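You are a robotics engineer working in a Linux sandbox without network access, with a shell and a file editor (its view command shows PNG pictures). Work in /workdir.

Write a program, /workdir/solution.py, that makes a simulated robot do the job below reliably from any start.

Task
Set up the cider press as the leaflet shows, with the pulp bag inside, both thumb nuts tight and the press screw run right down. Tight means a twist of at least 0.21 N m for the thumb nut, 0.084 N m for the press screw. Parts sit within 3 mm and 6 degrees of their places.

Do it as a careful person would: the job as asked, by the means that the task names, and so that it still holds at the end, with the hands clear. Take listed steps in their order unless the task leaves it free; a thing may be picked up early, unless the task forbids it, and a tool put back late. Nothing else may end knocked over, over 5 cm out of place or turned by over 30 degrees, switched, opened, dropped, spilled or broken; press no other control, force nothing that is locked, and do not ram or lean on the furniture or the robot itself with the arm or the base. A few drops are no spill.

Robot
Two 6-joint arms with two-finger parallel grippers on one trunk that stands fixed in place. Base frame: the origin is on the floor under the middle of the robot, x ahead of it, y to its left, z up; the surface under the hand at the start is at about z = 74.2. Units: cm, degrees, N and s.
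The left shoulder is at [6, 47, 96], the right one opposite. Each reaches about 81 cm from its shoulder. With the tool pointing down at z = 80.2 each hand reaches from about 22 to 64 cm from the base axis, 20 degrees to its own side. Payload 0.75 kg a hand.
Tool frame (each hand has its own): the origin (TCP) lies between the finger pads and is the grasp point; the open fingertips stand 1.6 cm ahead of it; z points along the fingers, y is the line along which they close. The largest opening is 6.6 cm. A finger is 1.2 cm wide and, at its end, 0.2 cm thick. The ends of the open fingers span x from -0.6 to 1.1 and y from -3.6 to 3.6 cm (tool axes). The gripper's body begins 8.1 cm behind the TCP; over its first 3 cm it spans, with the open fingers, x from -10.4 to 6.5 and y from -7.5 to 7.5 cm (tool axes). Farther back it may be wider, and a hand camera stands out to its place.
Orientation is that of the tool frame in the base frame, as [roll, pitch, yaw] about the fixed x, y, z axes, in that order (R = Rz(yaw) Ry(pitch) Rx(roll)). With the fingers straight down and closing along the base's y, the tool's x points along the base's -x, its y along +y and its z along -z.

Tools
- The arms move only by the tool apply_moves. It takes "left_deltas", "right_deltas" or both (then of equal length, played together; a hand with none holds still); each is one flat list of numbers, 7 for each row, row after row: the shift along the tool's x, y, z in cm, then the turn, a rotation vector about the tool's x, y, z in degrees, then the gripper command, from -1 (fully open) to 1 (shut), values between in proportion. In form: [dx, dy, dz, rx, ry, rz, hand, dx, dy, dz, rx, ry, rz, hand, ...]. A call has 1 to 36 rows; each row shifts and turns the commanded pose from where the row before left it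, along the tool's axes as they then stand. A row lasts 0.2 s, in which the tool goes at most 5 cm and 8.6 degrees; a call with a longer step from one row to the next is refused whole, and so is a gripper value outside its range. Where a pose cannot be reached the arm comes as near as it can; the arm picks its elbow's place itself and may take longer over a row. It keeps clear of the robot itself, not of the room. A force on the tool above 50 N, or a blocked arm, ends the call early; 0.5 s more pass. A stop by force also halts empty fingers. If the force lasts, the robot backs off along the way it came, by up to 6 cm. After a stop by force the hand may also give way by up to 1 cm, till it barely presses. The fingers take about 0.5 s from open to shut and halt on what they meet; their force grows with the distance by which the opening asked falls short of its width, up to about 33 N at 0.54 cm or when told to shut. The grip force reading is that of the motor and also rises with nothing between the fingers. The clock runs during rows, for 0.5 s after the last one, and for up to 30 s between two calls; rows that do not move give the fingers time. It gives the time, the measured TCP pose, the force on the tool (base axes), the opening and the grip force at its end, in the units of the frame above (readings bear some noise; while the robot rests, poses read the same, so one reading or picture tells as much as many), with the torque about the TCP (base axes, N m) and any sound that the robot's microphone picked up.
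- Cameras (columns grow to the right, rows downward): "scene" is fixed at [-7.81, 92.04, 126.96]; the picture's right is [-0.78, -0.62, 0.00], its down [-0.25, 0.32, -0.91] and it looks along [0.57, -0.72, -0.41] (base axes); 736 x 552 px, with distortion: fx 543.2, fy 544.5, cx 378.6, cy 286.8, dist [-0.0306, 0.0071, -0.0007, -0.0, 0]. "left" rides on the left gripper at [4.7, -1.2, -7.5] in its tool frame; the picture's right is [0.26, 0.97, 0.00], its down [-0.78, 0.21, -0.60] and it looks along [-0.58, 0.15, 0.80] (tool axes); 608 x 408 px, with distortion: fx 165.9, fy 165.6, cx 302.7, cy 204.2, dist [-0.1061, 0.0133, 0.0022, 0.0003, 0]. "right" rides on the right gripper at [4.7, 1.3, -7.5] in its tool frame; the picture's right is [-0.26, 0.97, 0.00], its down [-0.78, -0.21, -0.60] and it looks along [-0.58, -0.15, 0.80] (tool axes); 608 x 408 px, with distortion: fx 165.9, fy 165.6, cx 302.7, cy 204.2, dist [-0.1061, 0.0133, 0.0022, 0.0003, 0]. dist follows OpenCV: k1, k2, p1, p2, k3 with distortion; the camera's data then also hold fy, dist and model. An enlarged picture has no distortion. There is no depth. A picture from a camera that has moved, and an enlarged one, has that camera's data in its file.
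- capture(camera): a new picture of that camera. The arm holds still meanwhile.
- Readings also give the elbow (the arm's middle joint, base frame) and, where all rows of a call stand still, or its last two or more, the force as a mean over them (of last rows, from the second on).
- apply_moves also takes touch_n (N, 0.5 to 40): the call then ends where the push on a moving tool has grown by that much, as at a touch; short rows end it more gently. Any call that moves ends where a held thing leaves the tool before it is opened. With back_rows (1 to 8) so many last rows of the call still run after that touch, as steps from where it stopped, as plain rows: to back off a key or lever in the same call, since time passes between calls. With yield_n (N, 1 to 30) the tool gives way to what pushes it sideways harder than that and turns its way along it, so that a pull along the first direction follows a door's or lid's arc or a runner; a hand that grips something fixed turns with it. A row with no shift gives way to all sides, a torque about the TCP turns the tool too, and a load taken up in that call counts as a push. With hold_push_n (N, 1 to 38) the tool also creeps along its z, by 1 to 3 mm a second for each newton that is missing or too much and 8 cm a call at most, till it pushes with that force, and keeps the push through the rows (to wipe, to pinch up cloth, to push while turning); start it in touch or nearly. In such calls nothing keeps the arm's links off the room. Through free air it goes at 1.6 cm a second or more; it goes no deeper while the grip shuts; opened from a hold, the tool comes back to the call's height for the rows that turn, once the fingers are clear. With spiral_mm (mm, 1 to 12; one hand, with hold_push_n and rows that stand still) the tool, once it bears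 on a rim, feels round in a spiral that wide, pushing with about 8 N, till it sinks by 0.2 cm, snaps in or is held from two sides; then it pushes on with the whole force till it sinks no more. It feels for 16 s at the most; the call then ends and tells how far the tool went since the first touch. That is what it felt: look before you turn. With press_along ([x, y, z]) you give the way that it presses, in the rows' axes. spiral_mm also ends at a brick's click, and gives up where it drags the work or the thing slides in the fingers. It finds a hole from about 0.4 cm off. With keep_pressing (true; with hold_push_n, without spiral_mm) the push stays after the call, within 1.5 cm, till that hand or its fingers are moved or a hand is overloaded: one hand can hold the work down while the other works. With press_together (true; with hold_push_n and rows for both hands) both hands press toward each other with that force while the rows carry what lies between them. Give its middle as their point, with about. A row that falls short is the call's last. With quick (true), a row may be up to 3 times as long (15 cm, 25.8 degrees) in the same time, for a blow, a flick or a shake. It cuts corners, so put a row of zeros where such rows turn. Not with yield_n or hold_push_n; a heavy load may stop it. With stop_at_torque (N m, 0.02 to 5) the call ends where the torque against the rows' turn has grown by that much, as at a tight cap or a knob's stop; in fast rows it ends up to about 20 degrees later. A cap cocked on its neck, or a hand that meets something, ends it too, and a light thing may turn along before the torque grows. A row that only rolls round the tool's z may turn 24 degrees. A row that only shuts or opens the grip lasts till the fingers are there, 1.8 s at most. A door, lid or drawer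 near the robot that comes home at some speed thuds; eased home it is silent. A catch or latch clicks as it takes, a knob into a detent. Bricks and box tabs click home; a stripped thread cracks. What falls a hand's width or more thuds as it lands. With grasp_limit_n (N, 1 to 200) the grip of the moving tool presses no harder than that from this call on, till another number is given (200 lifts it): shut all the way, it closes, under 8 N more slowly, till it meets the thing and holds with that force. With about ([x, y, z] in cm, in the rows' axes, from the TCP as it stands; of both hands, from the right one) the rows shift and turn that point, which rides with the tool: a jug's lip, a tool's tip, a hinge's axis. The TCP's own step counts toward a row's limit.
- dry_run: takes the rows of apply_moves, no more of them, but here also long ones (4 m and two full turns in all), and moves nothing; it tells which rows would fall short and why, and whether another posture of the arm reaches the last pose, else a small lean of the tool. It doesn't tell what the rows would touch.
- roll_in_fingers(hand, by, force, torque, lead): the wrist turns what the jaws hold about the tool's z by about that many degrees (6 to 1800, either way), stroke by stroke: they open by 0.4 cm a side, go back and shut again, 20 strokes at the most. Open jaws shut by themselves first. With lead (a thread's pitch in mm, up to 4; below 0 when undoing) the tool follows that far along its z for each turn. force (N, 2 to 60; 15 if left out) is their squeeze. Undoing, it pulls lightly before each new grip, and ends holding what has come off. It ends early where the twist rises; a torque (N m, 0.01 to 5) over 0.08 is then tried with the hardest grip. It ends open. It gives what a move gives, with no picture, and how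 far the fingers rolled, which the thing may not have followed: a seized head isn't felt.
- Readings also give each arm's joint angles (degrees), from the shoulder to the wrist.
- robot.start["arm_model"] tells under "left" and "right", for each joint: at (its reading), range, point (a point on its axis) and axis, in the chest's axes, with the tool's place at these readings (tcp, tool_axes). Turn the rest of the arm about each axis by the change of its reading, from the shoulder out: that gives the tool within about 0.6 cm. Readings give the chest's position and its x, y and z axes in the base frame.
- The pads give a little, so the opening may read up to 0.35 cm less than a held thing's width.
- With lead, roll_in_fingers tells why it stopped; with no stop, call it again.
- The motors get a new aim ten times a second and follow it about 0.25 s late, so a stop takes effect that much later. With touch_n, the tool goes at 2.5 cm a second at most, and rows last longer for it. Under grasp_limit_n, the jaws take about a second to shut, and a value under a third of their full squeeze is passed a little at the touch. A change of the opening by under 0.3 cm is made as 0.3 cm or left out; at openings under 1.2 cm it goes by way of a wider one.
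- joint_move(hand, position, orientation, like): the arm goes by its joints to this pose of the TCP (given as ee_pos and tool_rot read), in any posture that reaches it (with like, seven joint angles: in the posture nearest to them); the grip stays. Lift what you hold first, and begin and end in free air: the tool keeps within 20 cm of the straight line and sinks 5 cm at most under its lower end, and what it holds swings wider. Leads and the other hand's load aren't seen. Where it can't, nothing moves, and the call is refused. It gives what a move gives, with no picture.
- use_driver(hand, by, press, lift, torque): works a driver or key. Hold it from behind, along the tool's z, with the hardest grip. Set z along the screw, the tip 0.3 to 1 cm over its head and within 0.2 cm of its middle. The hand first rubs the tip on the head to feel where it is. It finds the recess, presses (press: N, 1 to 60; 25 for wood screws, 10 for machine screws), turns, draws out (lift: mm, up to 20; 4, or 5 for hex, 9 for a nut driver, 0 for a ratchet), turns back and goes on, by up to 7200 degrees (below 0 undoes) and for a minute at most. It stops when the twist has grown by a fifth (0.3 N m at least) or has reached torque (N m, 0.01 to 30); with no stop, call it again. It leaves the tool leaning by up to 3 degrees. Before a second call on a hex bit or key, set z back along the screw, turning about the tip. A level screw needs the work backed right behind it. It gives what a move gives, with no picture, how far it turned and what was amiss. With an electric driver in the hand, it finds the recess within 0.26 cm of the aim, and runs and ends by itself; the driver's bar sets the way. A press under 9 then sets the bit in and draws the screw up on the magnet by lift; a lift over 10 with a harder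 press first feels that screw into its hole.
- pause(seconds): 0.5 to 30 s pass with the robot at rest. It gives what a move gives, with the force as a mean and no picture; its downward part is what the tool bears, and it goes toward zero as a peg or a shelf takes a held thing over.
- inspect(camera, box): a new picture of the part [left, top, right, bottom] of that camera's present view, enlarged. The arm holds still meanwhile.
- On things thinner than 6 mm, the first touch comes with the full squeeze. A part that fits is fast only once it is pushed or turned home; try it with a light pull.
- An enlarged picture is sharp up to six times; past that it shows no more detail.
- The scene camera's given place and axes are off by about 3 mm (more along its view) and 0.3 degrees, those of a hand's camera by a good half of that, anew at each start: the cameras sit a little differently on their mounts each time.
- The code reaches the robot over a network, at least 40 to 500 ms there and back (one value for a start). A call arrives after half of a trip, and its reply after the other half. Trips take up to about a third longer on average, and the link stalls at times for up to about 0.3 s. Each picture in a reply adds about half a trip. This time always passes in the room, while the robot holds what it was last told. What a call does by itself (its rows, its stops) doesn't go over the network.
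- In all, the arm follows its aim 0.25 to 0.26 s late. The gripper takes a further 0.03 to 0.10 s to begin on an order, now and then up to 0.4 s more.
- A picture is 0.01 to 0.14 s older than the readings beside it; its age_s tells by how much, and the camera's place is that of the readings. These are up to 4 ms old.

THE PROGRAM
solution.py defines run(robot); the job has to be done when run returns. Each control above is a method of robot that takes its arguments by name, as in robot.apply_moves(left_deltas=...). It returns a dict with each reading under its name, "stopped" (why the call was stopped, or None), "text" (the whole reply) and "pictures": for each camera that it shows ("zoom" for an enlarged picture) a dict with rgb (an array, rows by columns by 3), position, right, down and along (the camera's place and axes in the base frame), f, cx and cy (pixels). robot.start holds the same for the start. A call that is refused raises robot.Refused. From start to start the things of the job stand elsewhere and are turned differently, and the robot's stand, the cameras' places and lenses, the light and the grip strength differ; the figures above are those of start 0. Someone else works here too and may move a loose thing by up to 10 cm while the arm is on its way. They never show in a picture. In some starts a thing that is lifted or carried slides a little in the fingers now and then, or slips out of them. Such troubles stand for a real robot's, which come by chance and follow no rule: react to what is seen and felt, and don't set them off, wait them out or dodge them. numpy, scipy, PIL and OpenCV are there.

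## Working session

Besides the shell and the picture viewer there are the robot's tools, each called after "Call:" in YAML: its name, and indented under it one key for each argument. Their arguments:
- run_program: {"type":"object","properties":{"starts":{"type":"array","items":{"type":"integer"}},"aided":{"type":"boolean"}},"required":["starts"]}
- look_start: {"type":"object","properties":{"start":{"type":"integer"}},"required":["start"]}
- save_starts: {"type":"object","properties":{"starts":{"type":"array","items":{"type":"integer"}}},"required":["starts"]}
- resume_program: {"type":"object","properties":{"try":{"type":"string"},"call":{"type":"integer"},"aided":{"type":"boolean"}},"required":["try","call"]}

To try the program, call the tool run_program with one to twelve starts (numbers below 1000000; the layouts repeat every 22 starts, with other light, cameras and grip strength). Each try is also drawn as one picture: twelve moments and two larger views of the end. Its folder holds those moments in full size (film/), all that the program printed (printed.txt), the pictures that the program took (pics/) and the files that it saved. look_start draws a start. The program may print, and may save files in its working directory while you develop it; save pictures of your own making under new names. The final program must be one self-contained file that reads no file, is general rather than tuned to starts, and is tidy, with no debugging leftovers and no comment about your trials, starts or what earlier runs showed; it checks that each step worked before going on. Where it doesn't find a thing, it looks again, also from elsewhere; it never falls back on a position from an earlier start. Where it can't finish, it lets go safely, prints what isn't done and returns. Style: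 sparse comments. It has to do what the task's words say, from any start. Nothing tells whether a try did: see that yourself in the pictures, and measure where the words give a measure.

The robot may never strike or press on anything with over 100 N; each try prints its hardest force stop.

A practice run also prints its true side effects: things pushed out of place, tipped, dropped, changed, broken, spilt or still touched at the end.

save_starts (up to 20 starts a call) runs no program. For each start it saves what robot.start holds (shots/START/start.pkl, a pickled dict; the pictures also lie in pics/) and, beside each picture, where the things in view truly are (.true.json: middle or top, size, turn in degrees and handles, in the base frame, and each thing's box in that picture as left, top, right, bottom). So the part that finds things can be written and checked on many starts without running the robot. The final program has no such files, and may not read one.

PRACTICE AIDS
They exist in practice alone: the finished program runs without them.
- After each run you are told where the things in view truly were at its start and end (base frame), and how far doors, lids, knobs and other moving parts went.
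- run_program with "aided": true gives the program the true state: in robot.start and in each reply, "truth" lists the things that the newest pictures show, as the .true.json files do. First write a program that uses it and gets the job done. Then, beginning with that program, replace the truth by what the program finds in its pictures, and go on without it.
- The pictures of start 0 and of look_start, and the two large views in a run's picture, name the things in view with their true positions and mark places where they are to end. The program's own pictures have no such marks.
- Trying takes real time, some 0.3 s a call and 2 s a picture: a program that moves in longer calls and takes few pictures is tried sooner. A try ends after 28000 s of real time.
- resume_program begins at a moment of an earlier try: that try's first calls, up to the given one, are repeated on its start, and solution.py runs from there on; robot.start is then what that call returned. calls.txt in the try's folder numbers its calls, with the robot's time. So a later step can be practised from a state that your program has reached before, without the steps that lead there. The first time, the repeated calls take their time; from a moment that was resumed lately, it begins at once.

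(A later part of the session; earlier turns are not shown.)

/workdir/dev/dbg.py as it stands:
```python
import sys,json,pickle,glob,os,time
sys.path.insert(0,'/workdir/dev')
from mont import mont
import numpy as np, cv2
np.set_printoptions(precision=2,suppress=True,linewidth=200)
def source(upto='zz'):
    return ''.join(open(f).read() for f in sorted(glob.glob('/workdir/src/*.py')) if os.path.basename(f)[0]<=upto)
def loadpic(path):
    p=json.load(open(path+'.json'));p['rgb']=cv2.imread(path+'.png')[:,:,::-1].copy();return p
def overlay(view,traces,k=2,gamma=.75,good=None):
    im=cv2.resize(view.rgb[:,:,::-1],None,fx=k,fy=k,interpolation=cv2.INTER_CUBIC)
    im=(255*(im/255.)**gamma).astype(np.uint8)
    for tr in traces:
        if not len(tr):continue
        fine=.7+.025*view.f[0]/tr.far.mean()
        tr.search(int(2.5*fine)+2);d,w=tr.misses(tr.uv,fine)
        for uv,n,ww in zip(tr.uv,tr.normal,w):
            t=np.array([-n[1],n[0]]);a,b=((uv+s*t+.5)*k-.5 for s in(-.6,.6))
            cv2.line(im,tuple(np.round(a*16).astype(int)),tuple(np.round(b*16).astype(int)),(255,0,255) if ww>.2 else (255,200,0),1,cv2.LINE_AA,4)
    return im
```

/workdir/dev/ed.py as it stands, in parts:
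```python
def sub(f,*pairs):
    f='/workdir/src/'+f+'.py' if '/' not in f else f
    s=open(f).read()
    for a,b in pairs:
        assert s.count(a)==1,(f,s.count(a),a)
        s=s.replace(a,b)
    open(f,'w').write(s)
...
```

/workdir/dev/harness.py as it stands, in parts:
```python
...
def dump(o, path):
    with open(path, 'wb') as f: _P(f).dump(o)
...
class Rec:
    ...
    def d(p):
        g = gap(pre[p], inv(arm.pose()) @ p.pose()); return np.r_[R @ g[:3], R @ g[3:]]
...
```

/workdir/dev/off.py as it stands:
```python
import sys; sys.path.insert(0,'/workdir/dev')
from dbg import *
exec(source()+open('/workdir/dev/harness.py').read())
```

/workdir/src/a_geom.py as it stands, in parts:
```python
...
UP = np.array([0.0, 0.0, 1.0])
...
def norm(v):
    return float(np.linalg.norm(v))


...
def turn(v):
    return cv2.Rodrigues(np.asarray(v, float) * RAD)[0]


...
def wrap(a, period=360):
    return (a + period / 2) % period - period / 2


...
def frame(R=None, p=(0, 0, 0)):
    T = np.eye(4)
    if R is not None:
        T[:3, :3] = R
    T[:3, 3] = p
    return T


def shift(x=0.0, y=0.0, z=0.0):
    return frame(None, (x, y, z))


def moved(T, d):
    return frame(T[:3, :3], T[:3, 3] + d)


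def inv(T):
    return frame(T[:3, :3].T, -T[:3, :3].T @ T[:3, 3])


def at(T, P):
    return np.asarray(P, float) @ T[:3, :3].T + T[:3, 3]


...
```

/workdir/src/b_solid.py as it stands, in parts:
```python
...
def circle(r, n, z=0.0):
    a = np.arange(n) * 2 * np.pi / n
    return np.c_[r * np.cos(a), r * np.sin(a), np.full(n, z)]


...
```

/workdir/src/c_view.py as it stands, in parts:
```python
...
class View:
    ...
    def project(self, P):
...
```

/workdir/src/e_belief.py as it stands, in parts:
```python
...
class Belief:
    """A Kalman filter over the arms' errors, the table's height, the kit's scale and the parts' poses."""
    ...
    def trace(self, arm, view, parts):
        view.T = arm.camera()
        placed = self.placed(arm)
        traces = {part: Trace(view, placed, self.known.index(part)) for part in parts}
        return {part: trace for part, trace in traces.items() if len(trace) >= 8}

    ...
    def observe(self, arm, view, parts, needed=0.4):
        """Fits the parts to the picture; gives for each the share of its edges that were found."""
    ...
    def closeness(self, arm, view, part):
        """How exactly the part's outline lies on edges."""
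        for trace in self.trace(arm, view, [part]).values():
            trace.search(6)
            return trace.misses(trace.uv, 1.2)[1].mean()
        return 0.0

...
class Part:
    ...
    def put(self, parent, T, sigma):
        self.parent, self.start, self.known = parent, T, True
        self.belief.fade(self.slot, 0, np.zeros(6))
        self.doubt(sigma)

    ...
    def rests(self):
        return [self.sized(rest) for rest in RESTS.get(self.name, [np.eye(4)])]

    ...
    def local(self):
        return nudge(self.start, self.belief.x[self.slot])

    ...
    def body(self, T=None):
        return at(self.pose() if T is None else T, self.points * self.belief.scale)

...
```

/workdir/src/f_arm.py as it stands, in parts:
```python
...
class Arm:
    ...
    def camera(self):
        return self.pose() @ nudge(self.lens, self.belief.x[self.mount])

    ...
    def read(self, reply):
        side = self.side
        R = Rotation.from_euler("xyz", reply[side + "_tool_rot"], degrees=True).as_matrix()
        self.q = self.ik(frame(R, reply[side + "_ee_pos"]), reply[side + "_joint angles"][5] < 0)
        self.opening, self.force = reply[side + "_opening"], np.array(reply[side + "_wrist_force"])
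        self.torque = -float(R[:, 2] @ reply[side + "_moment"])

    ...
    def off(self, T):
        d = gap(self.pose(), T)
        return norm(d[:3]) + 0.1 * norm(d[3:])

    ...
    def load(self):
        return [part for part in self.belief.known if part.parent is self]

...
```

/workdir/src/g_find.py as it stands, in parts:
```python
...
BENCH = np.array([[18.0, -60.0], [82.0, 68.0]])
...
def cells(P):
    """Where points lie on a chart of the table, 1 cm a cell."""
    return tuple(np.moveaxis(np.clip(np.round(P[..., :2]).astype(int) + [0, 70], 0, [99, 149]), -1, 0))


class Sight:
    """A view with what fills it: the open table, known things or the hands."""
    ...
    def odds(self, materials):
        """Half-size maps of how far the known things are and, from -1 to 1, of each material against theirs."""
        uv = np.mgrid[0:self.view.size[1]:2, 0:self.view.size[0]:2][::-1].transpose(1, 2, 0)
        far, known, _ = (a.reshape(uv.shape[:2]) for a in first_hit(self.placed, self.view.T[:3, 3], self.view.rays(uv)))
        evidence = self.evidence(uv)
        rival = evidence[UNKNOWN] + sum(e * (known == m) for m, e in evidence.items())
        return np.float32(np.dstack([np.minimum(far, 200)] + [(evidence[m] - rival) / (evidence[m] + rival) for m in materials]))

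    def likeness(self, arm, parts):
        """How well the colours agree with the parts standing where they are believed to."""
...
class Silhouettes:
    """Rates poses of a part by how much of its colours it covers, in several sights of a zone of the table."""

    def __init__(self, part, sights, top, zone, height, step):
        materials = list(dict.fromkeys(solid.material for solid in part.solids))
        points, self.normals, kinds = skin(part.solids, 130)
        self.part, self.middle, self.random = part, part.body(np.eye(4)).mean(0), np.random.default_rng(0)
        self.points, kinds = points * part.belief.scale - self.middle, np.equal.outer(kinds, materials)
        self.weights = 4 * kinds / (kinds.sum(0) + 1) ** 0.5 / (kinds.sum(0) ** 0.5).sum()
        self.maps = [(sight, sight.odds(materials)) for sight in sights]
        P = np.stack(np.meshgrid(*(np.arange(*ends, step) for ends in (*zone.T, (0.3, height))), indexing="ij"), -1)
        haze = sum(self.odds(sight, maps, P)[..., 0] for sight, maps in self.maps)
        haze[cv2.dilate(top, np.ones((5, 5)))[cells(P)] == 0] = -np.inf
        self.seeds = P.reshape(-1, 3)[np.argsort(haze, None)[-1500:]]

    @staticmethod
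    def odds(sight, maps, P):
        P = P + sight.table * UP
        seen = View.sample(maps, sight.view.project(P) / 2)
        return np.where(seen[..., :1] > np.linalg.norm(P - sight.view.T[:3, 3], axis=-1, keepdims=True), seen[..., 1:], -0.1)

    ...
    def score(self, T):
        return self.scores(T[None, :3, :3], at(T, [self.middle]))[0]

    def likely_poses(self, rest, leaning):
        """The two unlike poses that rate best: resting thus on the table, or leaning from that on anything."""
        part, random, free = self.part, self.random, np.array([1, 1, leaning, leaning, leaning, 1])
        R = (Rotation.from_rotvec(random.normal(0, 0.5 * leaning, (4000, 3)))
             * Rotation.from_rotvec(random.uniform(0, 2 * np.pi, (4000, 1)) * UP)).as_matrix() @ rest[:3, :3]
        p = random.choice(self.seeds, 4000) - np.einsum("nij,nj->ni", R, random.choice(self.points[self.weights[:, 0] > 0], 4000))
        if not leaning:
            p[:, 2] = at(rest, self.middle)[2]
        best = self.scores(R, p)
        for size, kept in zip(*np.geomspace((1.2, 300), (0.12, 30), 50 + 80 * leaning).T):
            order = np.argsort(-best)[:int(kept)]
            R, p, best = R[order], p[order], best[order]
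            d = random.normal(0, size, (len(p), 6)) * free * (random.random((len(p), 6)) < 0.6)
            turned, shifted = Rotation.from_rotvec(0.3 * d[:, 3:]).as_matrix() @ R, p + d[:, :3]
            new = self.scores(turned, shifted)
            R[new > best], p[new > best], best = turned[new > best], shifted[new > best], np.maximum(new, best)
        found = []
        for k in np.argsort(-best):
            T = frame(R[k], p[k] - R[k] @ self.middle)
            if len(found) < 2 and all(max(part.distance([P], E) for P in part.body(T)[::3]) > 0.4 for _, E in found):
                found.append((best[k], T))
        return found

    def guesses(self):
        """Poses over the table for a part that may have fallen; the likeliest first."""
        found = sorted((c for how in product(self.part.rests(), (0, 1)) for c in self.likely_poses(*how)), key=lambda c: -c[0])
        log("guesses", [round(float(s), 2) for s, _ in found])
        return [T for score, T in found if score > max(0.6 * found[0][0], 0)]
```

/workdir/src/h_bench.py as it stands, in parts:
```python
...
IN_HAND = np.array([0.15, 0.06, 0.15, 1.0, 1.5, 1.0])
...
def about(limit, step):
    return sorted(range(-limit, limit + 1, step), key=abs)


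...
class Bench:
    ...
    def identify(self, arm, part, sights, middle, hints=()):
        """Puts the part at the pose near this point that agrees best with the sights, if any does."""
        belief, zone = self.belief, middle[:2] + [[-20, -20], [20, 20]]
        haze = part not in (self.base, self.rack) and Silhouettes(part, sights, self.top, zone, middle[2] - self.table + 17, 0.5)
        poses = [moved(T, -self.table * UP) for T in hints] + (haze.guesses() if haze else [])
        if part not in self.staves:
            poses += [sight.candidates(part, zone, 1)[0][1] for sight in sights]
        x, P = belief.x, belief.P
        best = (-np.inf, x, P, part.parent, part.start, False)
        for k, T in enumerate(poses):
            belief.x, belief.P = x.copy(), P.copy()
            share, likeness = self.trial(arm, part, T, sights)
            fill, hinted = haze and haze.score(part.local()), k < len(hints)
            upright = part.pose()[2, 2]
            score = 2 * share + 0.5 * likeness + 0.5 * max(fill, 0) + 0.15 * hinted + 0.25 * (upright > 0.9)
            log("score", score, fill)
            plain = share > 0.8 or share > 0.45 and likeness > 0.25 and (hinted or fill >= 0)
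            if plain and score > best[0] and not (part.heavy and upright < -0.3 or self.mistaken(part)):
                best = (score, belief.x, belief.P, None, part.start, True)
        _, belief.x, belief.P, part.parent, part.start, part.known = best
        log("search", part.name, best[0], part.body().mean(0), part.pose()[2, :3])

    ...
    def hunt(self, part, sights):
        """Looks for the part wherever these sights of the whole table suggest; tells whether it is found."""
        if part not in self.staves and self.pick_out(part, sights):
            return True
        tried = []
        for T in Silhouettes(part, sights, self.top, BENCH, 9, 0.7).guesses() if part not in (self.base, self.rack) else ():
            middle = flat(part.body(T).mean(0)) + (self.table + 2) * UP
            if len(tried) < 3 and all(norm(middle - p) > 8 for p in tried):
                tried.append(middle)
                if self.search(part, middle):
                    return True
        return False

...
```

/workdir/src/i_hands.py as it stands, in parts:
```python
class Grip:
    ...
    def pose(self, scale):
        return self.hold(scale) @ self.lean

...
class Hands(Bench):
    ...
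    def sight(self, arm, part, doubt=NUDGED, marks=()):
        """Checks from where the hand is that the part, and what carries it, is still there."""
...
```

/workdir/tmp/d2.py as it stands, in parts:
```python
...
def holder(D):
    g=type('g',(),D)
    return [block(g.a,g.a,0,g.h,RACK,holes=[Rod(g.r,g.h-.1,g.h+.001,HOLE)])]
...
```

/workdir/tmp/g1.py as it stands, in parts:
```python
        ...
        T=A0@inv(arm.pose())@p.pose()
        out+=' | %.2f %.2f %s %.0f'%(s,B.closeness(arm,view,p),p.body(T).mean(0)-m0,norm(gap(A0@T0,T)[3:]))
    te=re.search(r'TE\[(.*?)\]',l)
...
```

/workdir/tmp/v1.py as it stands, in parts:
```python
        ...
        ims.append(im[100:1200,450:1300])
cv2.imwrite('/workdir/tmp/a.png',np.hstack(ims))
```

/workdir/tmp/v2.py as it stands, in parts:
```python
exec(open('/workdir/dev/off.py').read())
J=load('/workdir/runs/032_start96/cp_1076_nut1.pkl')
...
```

```bash
cd /workdir && cat dev/ed.py && python3 - <<'E'
import sys; sys.path.insert(0,'dev')
from ed import *
sub('g_find',
('''    """Rates poses of a part by how much of its colours it covers, in several sights of a zone of the table."""

    def __init__(self, part, sights, top, zone, height, step):''','''    """Rates poses of a part over the table by how much of its colours it covers in these sights."""

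    def __init__(self, part, sights):'''),
('''        P = np.stack(np.meshgrid(*(np.arange(*ends, step) for ends in (*zone.T, (0.3, height))), indexing="ij"), -1)
        haze = sum(self.odds(sight, maps, P)[..., 0] for sight, maps in self.maps)
        haze[cv2.dilate(top, np.ones((5, 5)))[cells(P)] == 0] = -np.inf
        self.seeds = P.reshape(-1, 3)[np.argsort(haze, None)[-1500:]]
''',''),
('def likely_poses(self, rest, leaning):','def likely_poses(self, seeds, rest, leaning):'),
('random.choice(self.seeds, 4000)','random.choice(seeds, 4000)'),
('''    def guesses(self):
        """Poses over the table for a part that may have fallen; the likeliest first."""
        found = sorted((c for how in product(self.part.rests(), (0, 1)) for c in self.likely_poses(*how)), key=lambda c: -c[0])
''','''    def guesses(self, top, zone, height, step):
        """Poses in a zone of the table's top for a part that may have fallen; the likeliest first."""
        P = np.stack(np.meshgrid(*(np.arange(*ends, step) for ends in (*zone.T, (0.3, height))), indexing="ij"), -1)
        haze = sum(self.odds(sight, maps, P)[..., 0] for sight, maps in self.maps)
        haze[cv2.dilate(top, np.ones((5, 5)))[cells(P)] == 0] = -np.inf
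        seeds = P.reshape(-1, 3)[np.argsort(haze, None)[-1500:]]
        found = sorted((c for how in product(self.part.rests(), (0, 1)) for c in self.likely_poses(seeds, *how)), key=lambda c: -c[0])
'''))
sub('h_bench',
('''Silhouettes(part, sights, self.top, zone, middle[2] - self.table + 17, 0.5)
        poses = [moved(T, -self.table * UP) for T in hints] + (haze.guesses() if haze else [])
''','''Silhouettes(part, sights)
        poses = [moved(T, -self.table * UP) for T in hints]
        if haze:
            poses += haze.guesses(self.top, zone, middle[2] - self.table + 17, 0.5)
'''),
('Silhouettes(part, sights, self.top, BENCH, 9, 0.7).guesses()','Silhouettes(part, sights).guesses(self.top, BENCH, 9, 0.7)'))
E
cat > tmp/v3.py <<'E'
exec(open('/workdir/dev/off.py').read())
import glob,re
log=lambda *a:None
Belief.observe=_obs
name=sys.argv[1].split(',')
ims=[]
for lf in sorted(glob.glob('/workdir/runs/02[789]_*/log.txt')+glob.glob('/workdir/runs/032_*/log.txt')):
    for l in open(lf):
        m=re.match(r'#(\d+) t\d+ slid (\w+) ([\d.]+) ([\d.]+)',l)
        if not m or m[2] not in name: continue
        f=sorted(glob.glob(lf[:-7]+'ob/%04d_*.pkl'%int(m[1])))
        if not f: continue
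        belief,arm,view,parts,a,k=load(f[0]);part=parts[0];holder=part.parent;T=part.start
        x,P=belief.x,belief.P;pivot=shift(z=1.05);t0=time.time()
        view.T=arm.camera();part.known=False;sight=Sight(arm,view);haze=Silhouettes(part,[sight]);part.known=True
        c=at(inv(T),pivot[:3,3]);axis=T[:3,0 if abs(c[0])>1.5 else 2] if part.name=='screw' else np.eye(3)[0]
        A=list(product(about(176,4),about({'screw':40,'hoop':8}.get(part.name,0),8)))
        poses=[pivot@frame(turn([0,a,0])@turn(b*axis))@inv(pivot)@T for a,b in A]
        fill=lambda E:haze.score(shift(z=-belief.table)@holder.pose()@E)
        L=np.array([fill(E)-norm(ab)/1000 for E,ab in zip(poses,A)])
        R=[]
        for rank,k in enumerate(np.argsort(-L)[:24]):
            belief.x,belief.P=x.copy(),P.copy();part.put(holder,poses[k],3*IN_HAND)
            sh=belief.observe(arm,view,parts)[part];view.T=arm.camera()
            R.append((sh,belief.closeness(arm,view,part),fill(part.local()),L[k],*A[k],rank,len(belief.trace(arm,view,[part]).get(part,())),belief.x,belief.P,poses[k]))
        R.sort(key=lambda r:-(r[0]+3*r[1]+r[2]))
        b=R[0];o=next((r for r in R if abs(wrap(r[4]-b[4]))>20),R[-1])
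        print(len(ims),lf[14:-8],m[1],m[2],arm.side[0],holder.side[0],'%.2f %.2f'%(float(m[3]),float(m[4])),'| %.2f %.2f f %.2f %.2f a %d %d rk %d n %d'%b[:8],'| %.2f %.2f f %.2f %.2f a %d %d'%o[:6],'%.0fs'%(time.time()-t0),flush=True)
        belief.x,belief.P,part.start=b[8:]
        im=dbg.overlay(view,belief.trace(arm,view,[part]).values(),1.0);cv2.putText(im,str(len(ims)),(4,28),0,1,(0,0,255),2)
        for uv in view.project(part.body()): cv2.circle(im,tuple(int(v) for v in uv),2,(0,255,0),-1)
        ims.append(cv2.resize(im,(300,201),interpolation=cv2.INTER_AREA))
ims+=[ims[0]*0]*(-len(ims)%6)
cv2.imwrite('/workdir/tmp/a.png',np.vstack([np.hstack(ims[i:i+6]) for i in range(0,len(ims),6)]))
E
export OMP_NUM_THREADS=1 OPENBLAS_NUM_THREADS=1; python3 tmp/v3.py screw
```

```text
def sub(f,*pairs):
    f='/workdir/src/'+f+'.py' if '/' not in f else f
    s=open(f).read()
    for a,b in pairs:
        assert s.count(a)==1,(f,s.count(a),a)
        s=s.replace(a,b)
    open(f,'w').write(s)
def span(f,a,b,new):
    f='/workdir/src/'+f+'.py' if '/' not in f else f
    s=open(f).read();i=s.index(a);j=s.index(b,i+1) if b else len(s)
    open(f,'w').write(s[:i]+new+s[j:])
0 028_start13 938 screw l l 0.58 0.63 | 0.91 0.57 f 0.23 0.22 a 0 24 rk 6 n 229 | 0.62 0.35 f 0.22 0.24 a -24 24 3s
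1 028_start38 900 screw l l 0.45 0.68 | 0.49 0.31 f -0.05 -0.19 a -4 16 rk 19 n 229 | 0.44 0.25 f -0.07 -0.17 a -28 24 3s
2 028_start39 927 screw l r 0.47 0.79 | 0.90 0.56 f 0.41 0.05 a 12 8 rk 22 n 217 | 0.62 0.37 f 0.15 0.07 a 24 -16 3s
3 028_start41 997 screw l l 0.61 0.81 | 0.75 0.37 f -0.06 -0.13 a 8 32 rk 21 n 61 | 0.57 0.31 f -0.13 -0.13 a -16 0 3s
4 029_start34 969 screw l r 0.42 0.82 | 0.86 0.53 f 0.28 0.21 a -16 8 rk 0 n 209 | 0.68 0.41 f 0.16 0.08 a -16 -24 3s
5 029_start60 894 screw l r 0.27 0.79 | 0.93 0.60 f 0.56 0.07 a -16 -8 rk 22 n 205 | 0.66 0.42 f 0.14 0.07 a -24 32 3s
6 029_start63 965 screw l l 0.59 0.89 | 0.69 0.37 f -0.14 -0.05 a -8 0 rk 0 n 114 | 0.41 0.19 f 0.06 -0.08 a -56 -40 3s
7 029_start63 970 screw l l 0.49 0.91 | 0.89 0.59 f -0.14 -0.20 a -16 0 rk 2 n 87 | 0.74 0.38 f -0.17 -0.25 a 8 24 4s
8 032_start105 914 screw l r 0.48 0.65 | 0.83 0.50 f 0.25 -0.11 a 88 0 rk 17 n 158 | 0.57 0.32 f -0.20 -0.11 a 96 40 3s
9 032_start105 918 screw l r 0.38 0.51 | 0.87 0.52 f 0.21 -0.16 a 88 0 rk 22 n 149 | 0.57 0.30 f -0.19 -0.16 a -24 -40 3s
10 032_start105 925 screw r r 0.39 0.67 | 0.79 0.47 f 0.06 -0.29 a 76 0 rk 6 n 287 | 0.73 0.20 f -0.22 -0.36 a -152 0 3s
11 032_start105 928 screw r r 0.46 0.65 | 0.76 0.37 f -0.05 -0.08 a -60 -24 rk 2 n 58 | 0.64 0.27 f -0.04 -0.10 a -52 -32 2s
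12 032_start105 931 screw r r 0.33 0.62 | 0.76 0.50 f -0.06 -0.15 a -104 -40 rk 17 n 53 | 0.33 0.11 f 0.01 -0.12 a -124 -16 3s
13 032_start105 934 screw r r 0.37 0.53 | 0.92 0.58 f -0.12 -0.20 a 176 32 rk 3 n 50 | 0.89 0.54 f -0.08 -0.22 a 152 8 2s
14 032_start105 938 screw r r 0.44 0.68 | 0.88 0.57 f -0.04 -0.11 a 168 16 rk 17 n 64 | 0.78 0.48 f 0.09 -0.07 a 144 -16 2s
15 032_start105 977 screw l r 0.37 0.85 | 0.92 0.62 f 0.44 0.04 a -20 -8 rk 16 n 214 | 0.67 0.41 f 0.18 0.06 a -16 -40 3s
16 032_start90 997 screw l r 0.30 0.61 | 0.98 0.73 f 0.35 -0.08 a 56 24 rk 21 n 127 | 0.56 0.33 f 0.09 -0.08 a 64 -16 3s
17 032_start90 1001 screw l r 0.51 0.57 | 0.92 0.58 f 0.28 0.05 a 60 32 rk 15 n 214 | 0.44 0.23 f 0.02 0.01 a 60 -32 3s
18 032_start90 1012 screw r r 0.42 0.73 | 0.77 0.40 f 0.18 0.00 a 52 32 rk 2 n 233 | 0.40 0.10 f -0.14 -0.19 a 48 -24 3s
19 032_start90 1015 screw r r 0.57 0.85 | 0.68 0.36 f 0.06 -0.12 a 44 0 rk 7 n 182 | 0.54 0.28 f -0.09 -0.14 a 20 16 3s
20 032_start90 1019 screw r r 0.50 0.85 | 0.83 0.50 f -0.03 -0.15 a 28 -32 rk 19 n 52 | 0.43 0.26 f -0.26 -0.16 a 0 16 3s
21 032_start90 1044 screw l r 0.23 0.84 | 0.89 0.60 f 0.29 0.18 a 28 -8 rk 5 n 177 | 0.50 0.32 f 0.15 0.04 a 20 16 3s
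22 032_start96 1137 screw r r 0.57 0.71 | 0.89 0.50 f 0.24 0.27 a 0 -8 rk 2 n 272 | 0.51 0.30 f 0.08 0.22 a 16 8 3s
23 032_start96 1173 screw l r 0.35 0.44 | 0.78 0.52 f 0.64 0.33 a 104 -8 rk 7 n 145 | 0.51 0.35 f 0.28 0.21 a 92 32 3s
24 032_start96 1182 screw l r 0.30 0.42 | 0.88 0.61 f 0.31 -0.14 a 108 -16 rk 16 n 123 | 0.43 0.34 f -0.06 0.06 a 96 32 2s
25 032_start96 1189 screw r r 0.27 0.44 | 0.82 0.55 f -0.08 -0.23 a 124 16 rk 20 n 69 | 0.40 0.21 f -0.18 -0.24 a 68 40 2s
26 032_start96 1191 screw r r 0.36 0.47 | 0.94 0.62 f -0.13 -0.27 a 108 16 rk 23 n 47 | 0.72 0.45 f -0.18 -0.27 a 64 40 2s
27 032_start96 1194 screw r r 0.58 0.84 | 0.94 0.61 f -0.13 -0.18 a 116 16 rk 15 n 47 | 0.77 0.31 f -0.07 -0.19 a -136 40 2s
28 032_start96 1241 screw l r 0.43 0.47 | 0.80 0.51 f 0.65 0.24 a -92 -16 rk 15 n 161 | 0.67 0.42 f 0.29 0.22 a -84 40 3s
29 032_start96 1245 screw l r 0.36 0.49 | 0.84 0.56 f 0.61 0.28 a -92 -16 rk 20 n 164 | 0.65 0.43 f 0.36 0.33 a -88 40 3s
30 032_start96 1255 screw r r 0.42 0.62 | 0.78 0.46 f -0.07 -0.11 a -92 -8 rk 3 n 103 | 0.32 0.16 f -0.20 -0.24 a 24 -32 2s
31 032_start96 1262 screw r r 0.60 0.83 | 0.81 0.46 f 0.02 -0.10 a 56 40 rk 11 n 21 | 0.00 0.00 f -0.05 -0.10 a 56 -8 3s
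```

View /workdir/tmp/a.png

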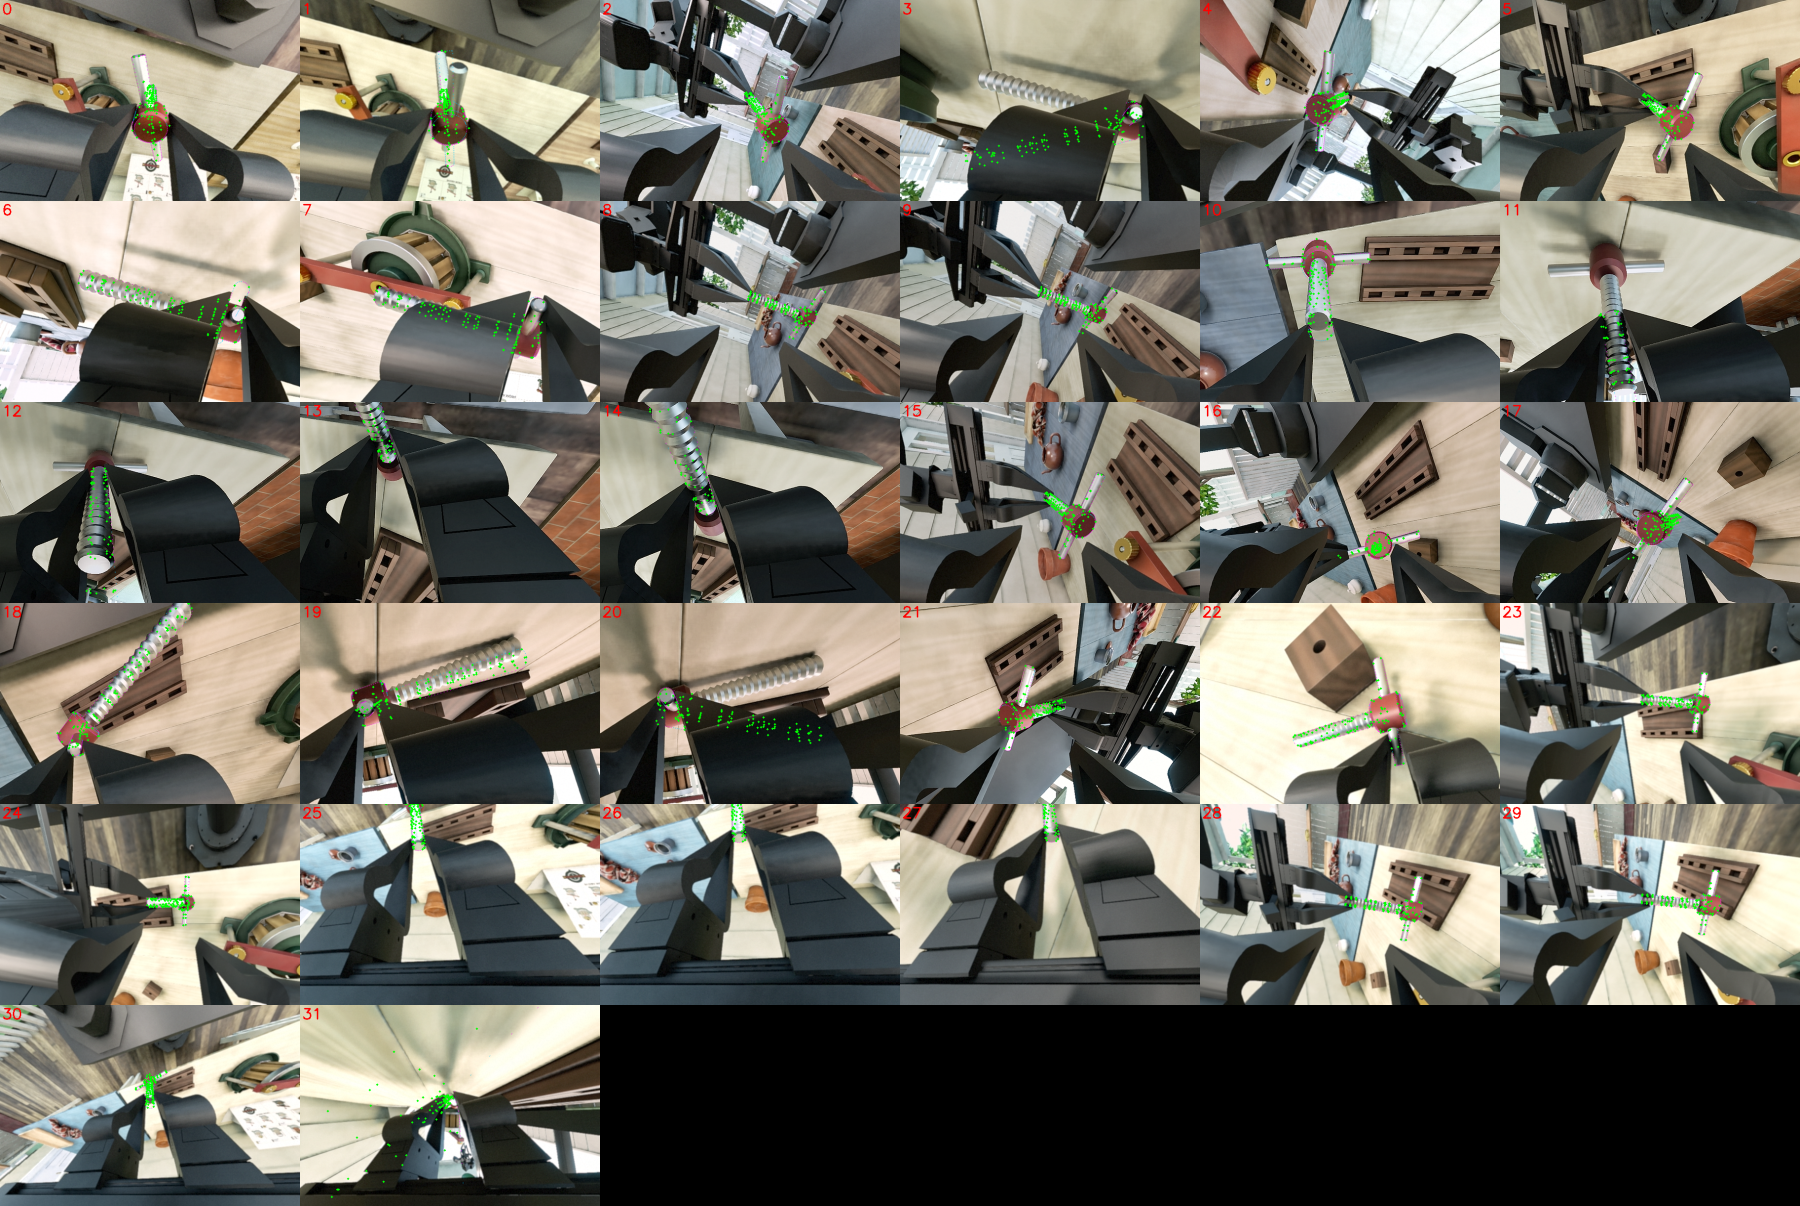

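```bash
cd /workdir && cat > tmp/v3.py <<'E'
exec(open('/workdir/dev/off.py').read())
import glob,re
log=lambda *a:None
Belief.observe=_obs
OUT=[];i=-1
for lf in sorted(glob.glob('/workdir/runs/02[789]_*/log.txt')+glob.glob('/workdir/runs/032_*/log.txt')):
    for l in open(lf):
        m=re.match(r'#(\d+) t\d+ slid (\w+) ([\d.]+) ([\d.]+)',l)
        if not m or m[2]!='screw': continue
        f=sorted(glob.glob(lf[:-7]+'ob/%04d_*.pkl'%int(m[1])))
        if not f: continue
        i+=1
        if i%2!=int(sys.argv[1]):continue
        belief,arm,view,parts,a,k=load(f[0]);part=parts[0];holder=part.parent;T=part.start
        x,P=belief.x,belief.P;pivot=shift(z=1.05);t0=time.time()
        view.T=arm.camera();part.known=False;sight=Sight(arm,view);haze=Silhouettes(part,[sight]);part.known=True
        c=at(inv(T),pivot[:3,3]);axis=T[:3,0 if abs(c[0])>1.5 else 2] if part.name=='screw' else np.eye(3)[0]
        A=list(product(about(144,8),about(32,16)))
        poses=[pivot@frame(turn([0,a,0])@turn(b*axis))@inv(pivot)@T for a,b in A]
        fill=lambda E:haze.score(shift(z=-belief.table)@holder.pose()@E)
        R=[]
        for k in range(len(A)):
            belief.x,belief.P=x.copy(),P.copy();part.put(holder,poses[k],[.4,.15,.4,5,5,5])
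            sh=belief.observe(arm,view,parts)[part];view.T=arm.camera()
            R.append((sh,belief.closeness(arm,view,part),fill(part.local()),sight.likeness(arm,[part]),len(belief.trace(arm,view,[part]).get(part,())),*A[k],view.project(part.body())))
        OUT.append((i,view.rgb,R))
pickle.dump(OUT,open('/workdir/tmp/sl%s.pkl'%sys.argv[1],'wb'))
E
cat > tmp/v4.py <<'E'
import pickle,numpy as np,cv2,sys
D=sorted(pickle.load(open('/workdir/tmp/sl0.pkl','rb'))+pickle.load(open('/workdir/tmp/sl1.pkl','rb')),key=lambda d:d[0])
rate=eval('lambda sh,cl,f,lk,n,a,b,uv:'+sys.argv[1])
ims=[]
for i,rgb,R in D:
    R.sort(key=lambda r:-rate(*r));b=R[0]
    o=next(r for r in R if np.median(np.linalg.norm(r[7]-b[7],axis=1))>25)
    print(i,'%.2f'%(rate(*b)-rate(*o)),'| %.2f %.2f f %.2f l %.2f n %d a %d %d'%b[:7],'| %.2f %.2f f %.2f l %.2f n %d a %d %d'%o[:7])
    im=rgb[...,::-1].copy();cv2.putText(im,str(i),(4,40),0,1.5,(0,0,255),3)
    for uv in np.clip(b[7],-999,999): cv2.circle(im,tuple(int(v) for v in uv),2,(0,255,0),-1)
    ims.append(cv2.resize(im,(250,168),interpolation=cv2.INTER_AREA))
ims+=[ims[0]*0]*(-len(ims)%7)
cv2.imwrite('/workdir/tmp/a.png',np.vstack([np.hstack(ims[i:i+7]) for i in range(0,len(ims),7)]))
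E
export OMP_NUM_THREADS=1 OPENBLAS_NUM_THREADS=1; (python3 tmp/v3.py 0 & python3 tmp/v3.py 1; wait); python3 tmp/v4.py '(sh+3*cl+lk)*n/(n+30)+f'
```

```text
0 0.66 | 0.76 0.48 f 0.19 l 0.80 n 222 a 0 16 | 0.59 0.31 f 0.14 l 0.86 n 171 a -24 16
1 0.44 | 0.51 0.32 f -0.03 l 0.57 n 238 a 0 0 | 0.39 0.21 f -0.07 l 0.63 n 178 a -24 0
2 1.87 | 0.92 0.56 f 0.41 l 0.79 n 220 a 8 16 | 0.70 0.45 f -0.27 l 0.62 n 62 a -136 32
3 0.44 | 0.83 0.45 f -0.05 l 0.53 n 96 a 16 0 | 0.80 0.38 f -0.05 l 0.33 n 75 a 16 32
4 1.60 | 0.84 0.48 f 0.31 l 0.71 n 209 a -16 0 | 0.60 0.33 f -0.06 l 0.53 n 56 a 144 0
5 2.98 | 0.94 0.60 f 0.55 l 0.81 n 204 a -8 0 | 0.45 0.28 f -0.66 l 0.27 n 154 a -96 32
6 0.25 | 0.77 0.43 f -0.06 l 0.53 n 108 a 16 0 | 0.81 0.41 f -0.05 l 0.51 n 67 a 16 16
7 0.47 | 0.85 0.55 f -0.14 l 0.66 n 89 a -16 0 | 0.80 0.42 f -0.15 l 0.61 n 75 a 0 16
8 1.07 | 0.82 0.49 f 0.25 l 0.63 n 158 a 96 0 | 0.62 0.36 f -0.17 l 0.46 n 155 a 104 16
9 1.20 | 0.88 0.52 f 0.24 l 0.60 n 151 a 104 16 | 0.63 0.50 f -0.11 l 0.73 n 43 a -136 32
10 1.11 | 0.84 0.54 f 0.09 l 0.74 n 290 a 56 0 | 0.91 0.74 f -0.33 l 0.05 n 68 a -120 0
11 0.09 | 0.78 0.39 f -0.06 l 0.48 n 67 a -104 16 | 0.81 0.41 f -0.06 l 0.30 n 65 a -120 0
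12 0.00 | 0.83 0.44 f -0.07 l 0.55 n 81 a -104 0 | 0.77 0.53 f -0.04 l 0.38 n 74 a -136 -16
13 0.38 | 0.85 0.53 f -0.07 l 0.44 n 46 a 144 32 | 0.75 0.36 f -0.12 l 0.37 n 53 a 120 0
14 0.83 | 0.78 0.47 f 0.09 l 0.54 n 67 a 136 16 | 0.54 0.29 f -0.25 l 0.23 n 159 a -8 0
15 1.83 | 0.92 0.62 f 0.45 l 0.75 n 212 a -24 -16 | 0.62 0.42 f 0.05 l 0.56 n 63 a 88 -32
16 1.16 | 0.98 0.73 f 0.35 l 0.83 n 127 a 48 32 | 0.73 0.47 f 0.09 l 0.63 n 161 a 32 16
17 0.80 | 0.91 0.56 f 0.28 l 0.71 n 215 a 56 32 | 0.65 0.36 f 0.21 l 0.92 n 138 a 96 32
18 1.01 | 0.75 0.39 f 0.18 l 0.72 n 233 a 48 32 | 0.55 0.30 f -0.14 l 0.65 n 110 a 48 -32
19 0.52 | 0.64 0.34 f 0.06 l 0.50 n 161 a 40 0 | 0.81 0.43 f -0.24 l 0.05 n 88 a 16 0
20 0.22 | 0.81 0.42 f 0.04 l 0.42 n 134 a 24 0 | 0.86 0.49 f -0.03 l 0.65 n 51 a 24 -32
21 1.42 | 0.89 0.60 f 0.29 l 0.66 n 176 a 24 0 | 0.42 0.25 f 0.08 l 0.74 n 187 a 8 16
22 1.60 | 0.89 0.51 f 0.24 l 0.55 n 272 a 0 -16 | 0.49 0.21 f -0.09 l 0.44 n 235 a 80 -16
23 1.59 | 0.78 0.51 f 0.63 l 0.62 n 146 a 112 0 | 0.60 0.40 f -0.28 l 0.44 n 108 a -64 16
24 2.27 | 0.88 0.61 f 0.32 l 0.62 n 124 a 120 -16 | 0.55 0.32 f -0.58 l 0.22 n 91 a -72 -16
25 0.81 | 0.83 0.51 f -0.03 l 0.82 n 107 a 112 -16 | 0.78 0.49 f -0.12 l 0.66 n 45 a 136 -32
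26 0.37 | 0.83 0.55 f -0.13 l 0.77 n 60 a 104 0 | 0.87 0.57 f -0.16 l 0.65 n 39 a 136 16
27 0.27 | 0.96 0.61 f -0.18 l 0.59 n 47 a 112 16 | 0.87 0.54 f -0.08 l 0.54 n 37 a 128 0
28 1.52 | 0.78 0.52 f 0.66 l 0.67 n 159 a -104 -16 | 0.67 0.42 f 0.06 l 0.41 n 69 a 64 -32
29 1.78 | 0.83 0.56 f 0.61 l 0.70 n 165 a -96 -16 | 0.62 0.40 f -0.03 l 0.40 n 71 a 72 -32
30 1.02 | 0.75 0.51 f -0.09 l 0.73 n 105 a -96 -16 | 0.64 0.33 f -0.30 l 0.32 n 119 a 40 32
31 0.36 | 0.92 0.66 f -0.17 l 0.74 n 49 a -136 0 | 0.62 0.43 f -0.11 l 0.49 n 101 a 88 -16
```

View /workdir/tmp/a.png

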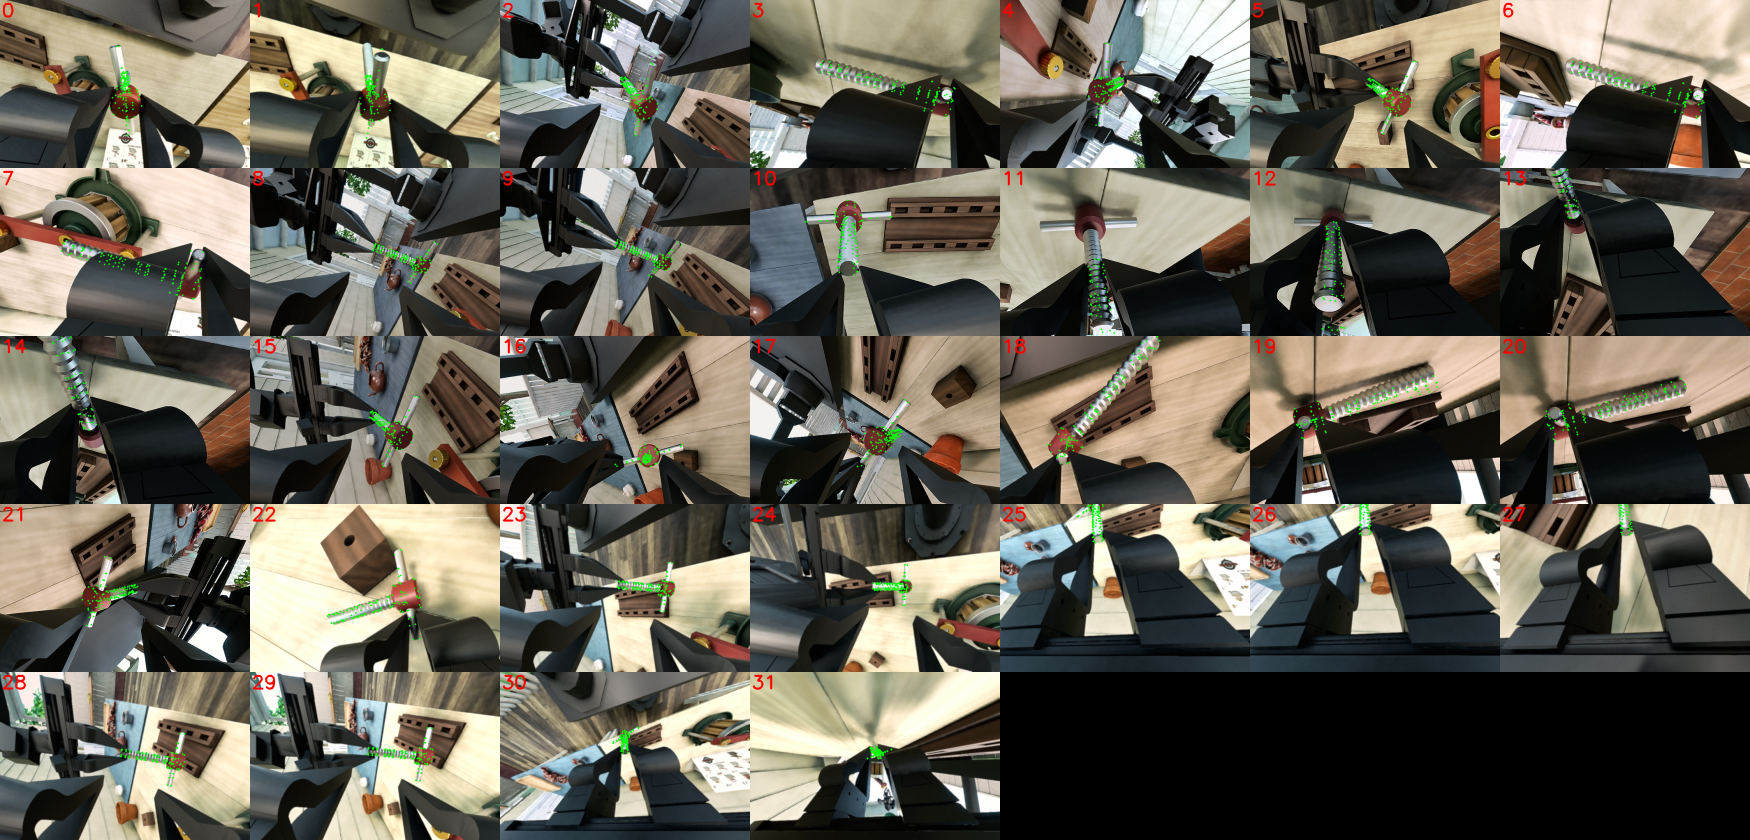

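```bash
cd /workdir && ls && wc -l src/*.py && df -h . | tail -1
```

```text
bak
dev
pics
runs
shots
solution.py
src
start0
tmp
   109 src/a_geom.py
   115 src/b_solid.py
   164 src/c_view.py
   135 src/d_parts.py
   205 src/e_belief.py
   286 src/f_arm.py
   194 src/g_find.py
   351 src/h_bench.py
   654 src/i_hands.py
   311 src/j_job.py
  2524 total
/dev/vda        252G   49G   33G  60% /
```

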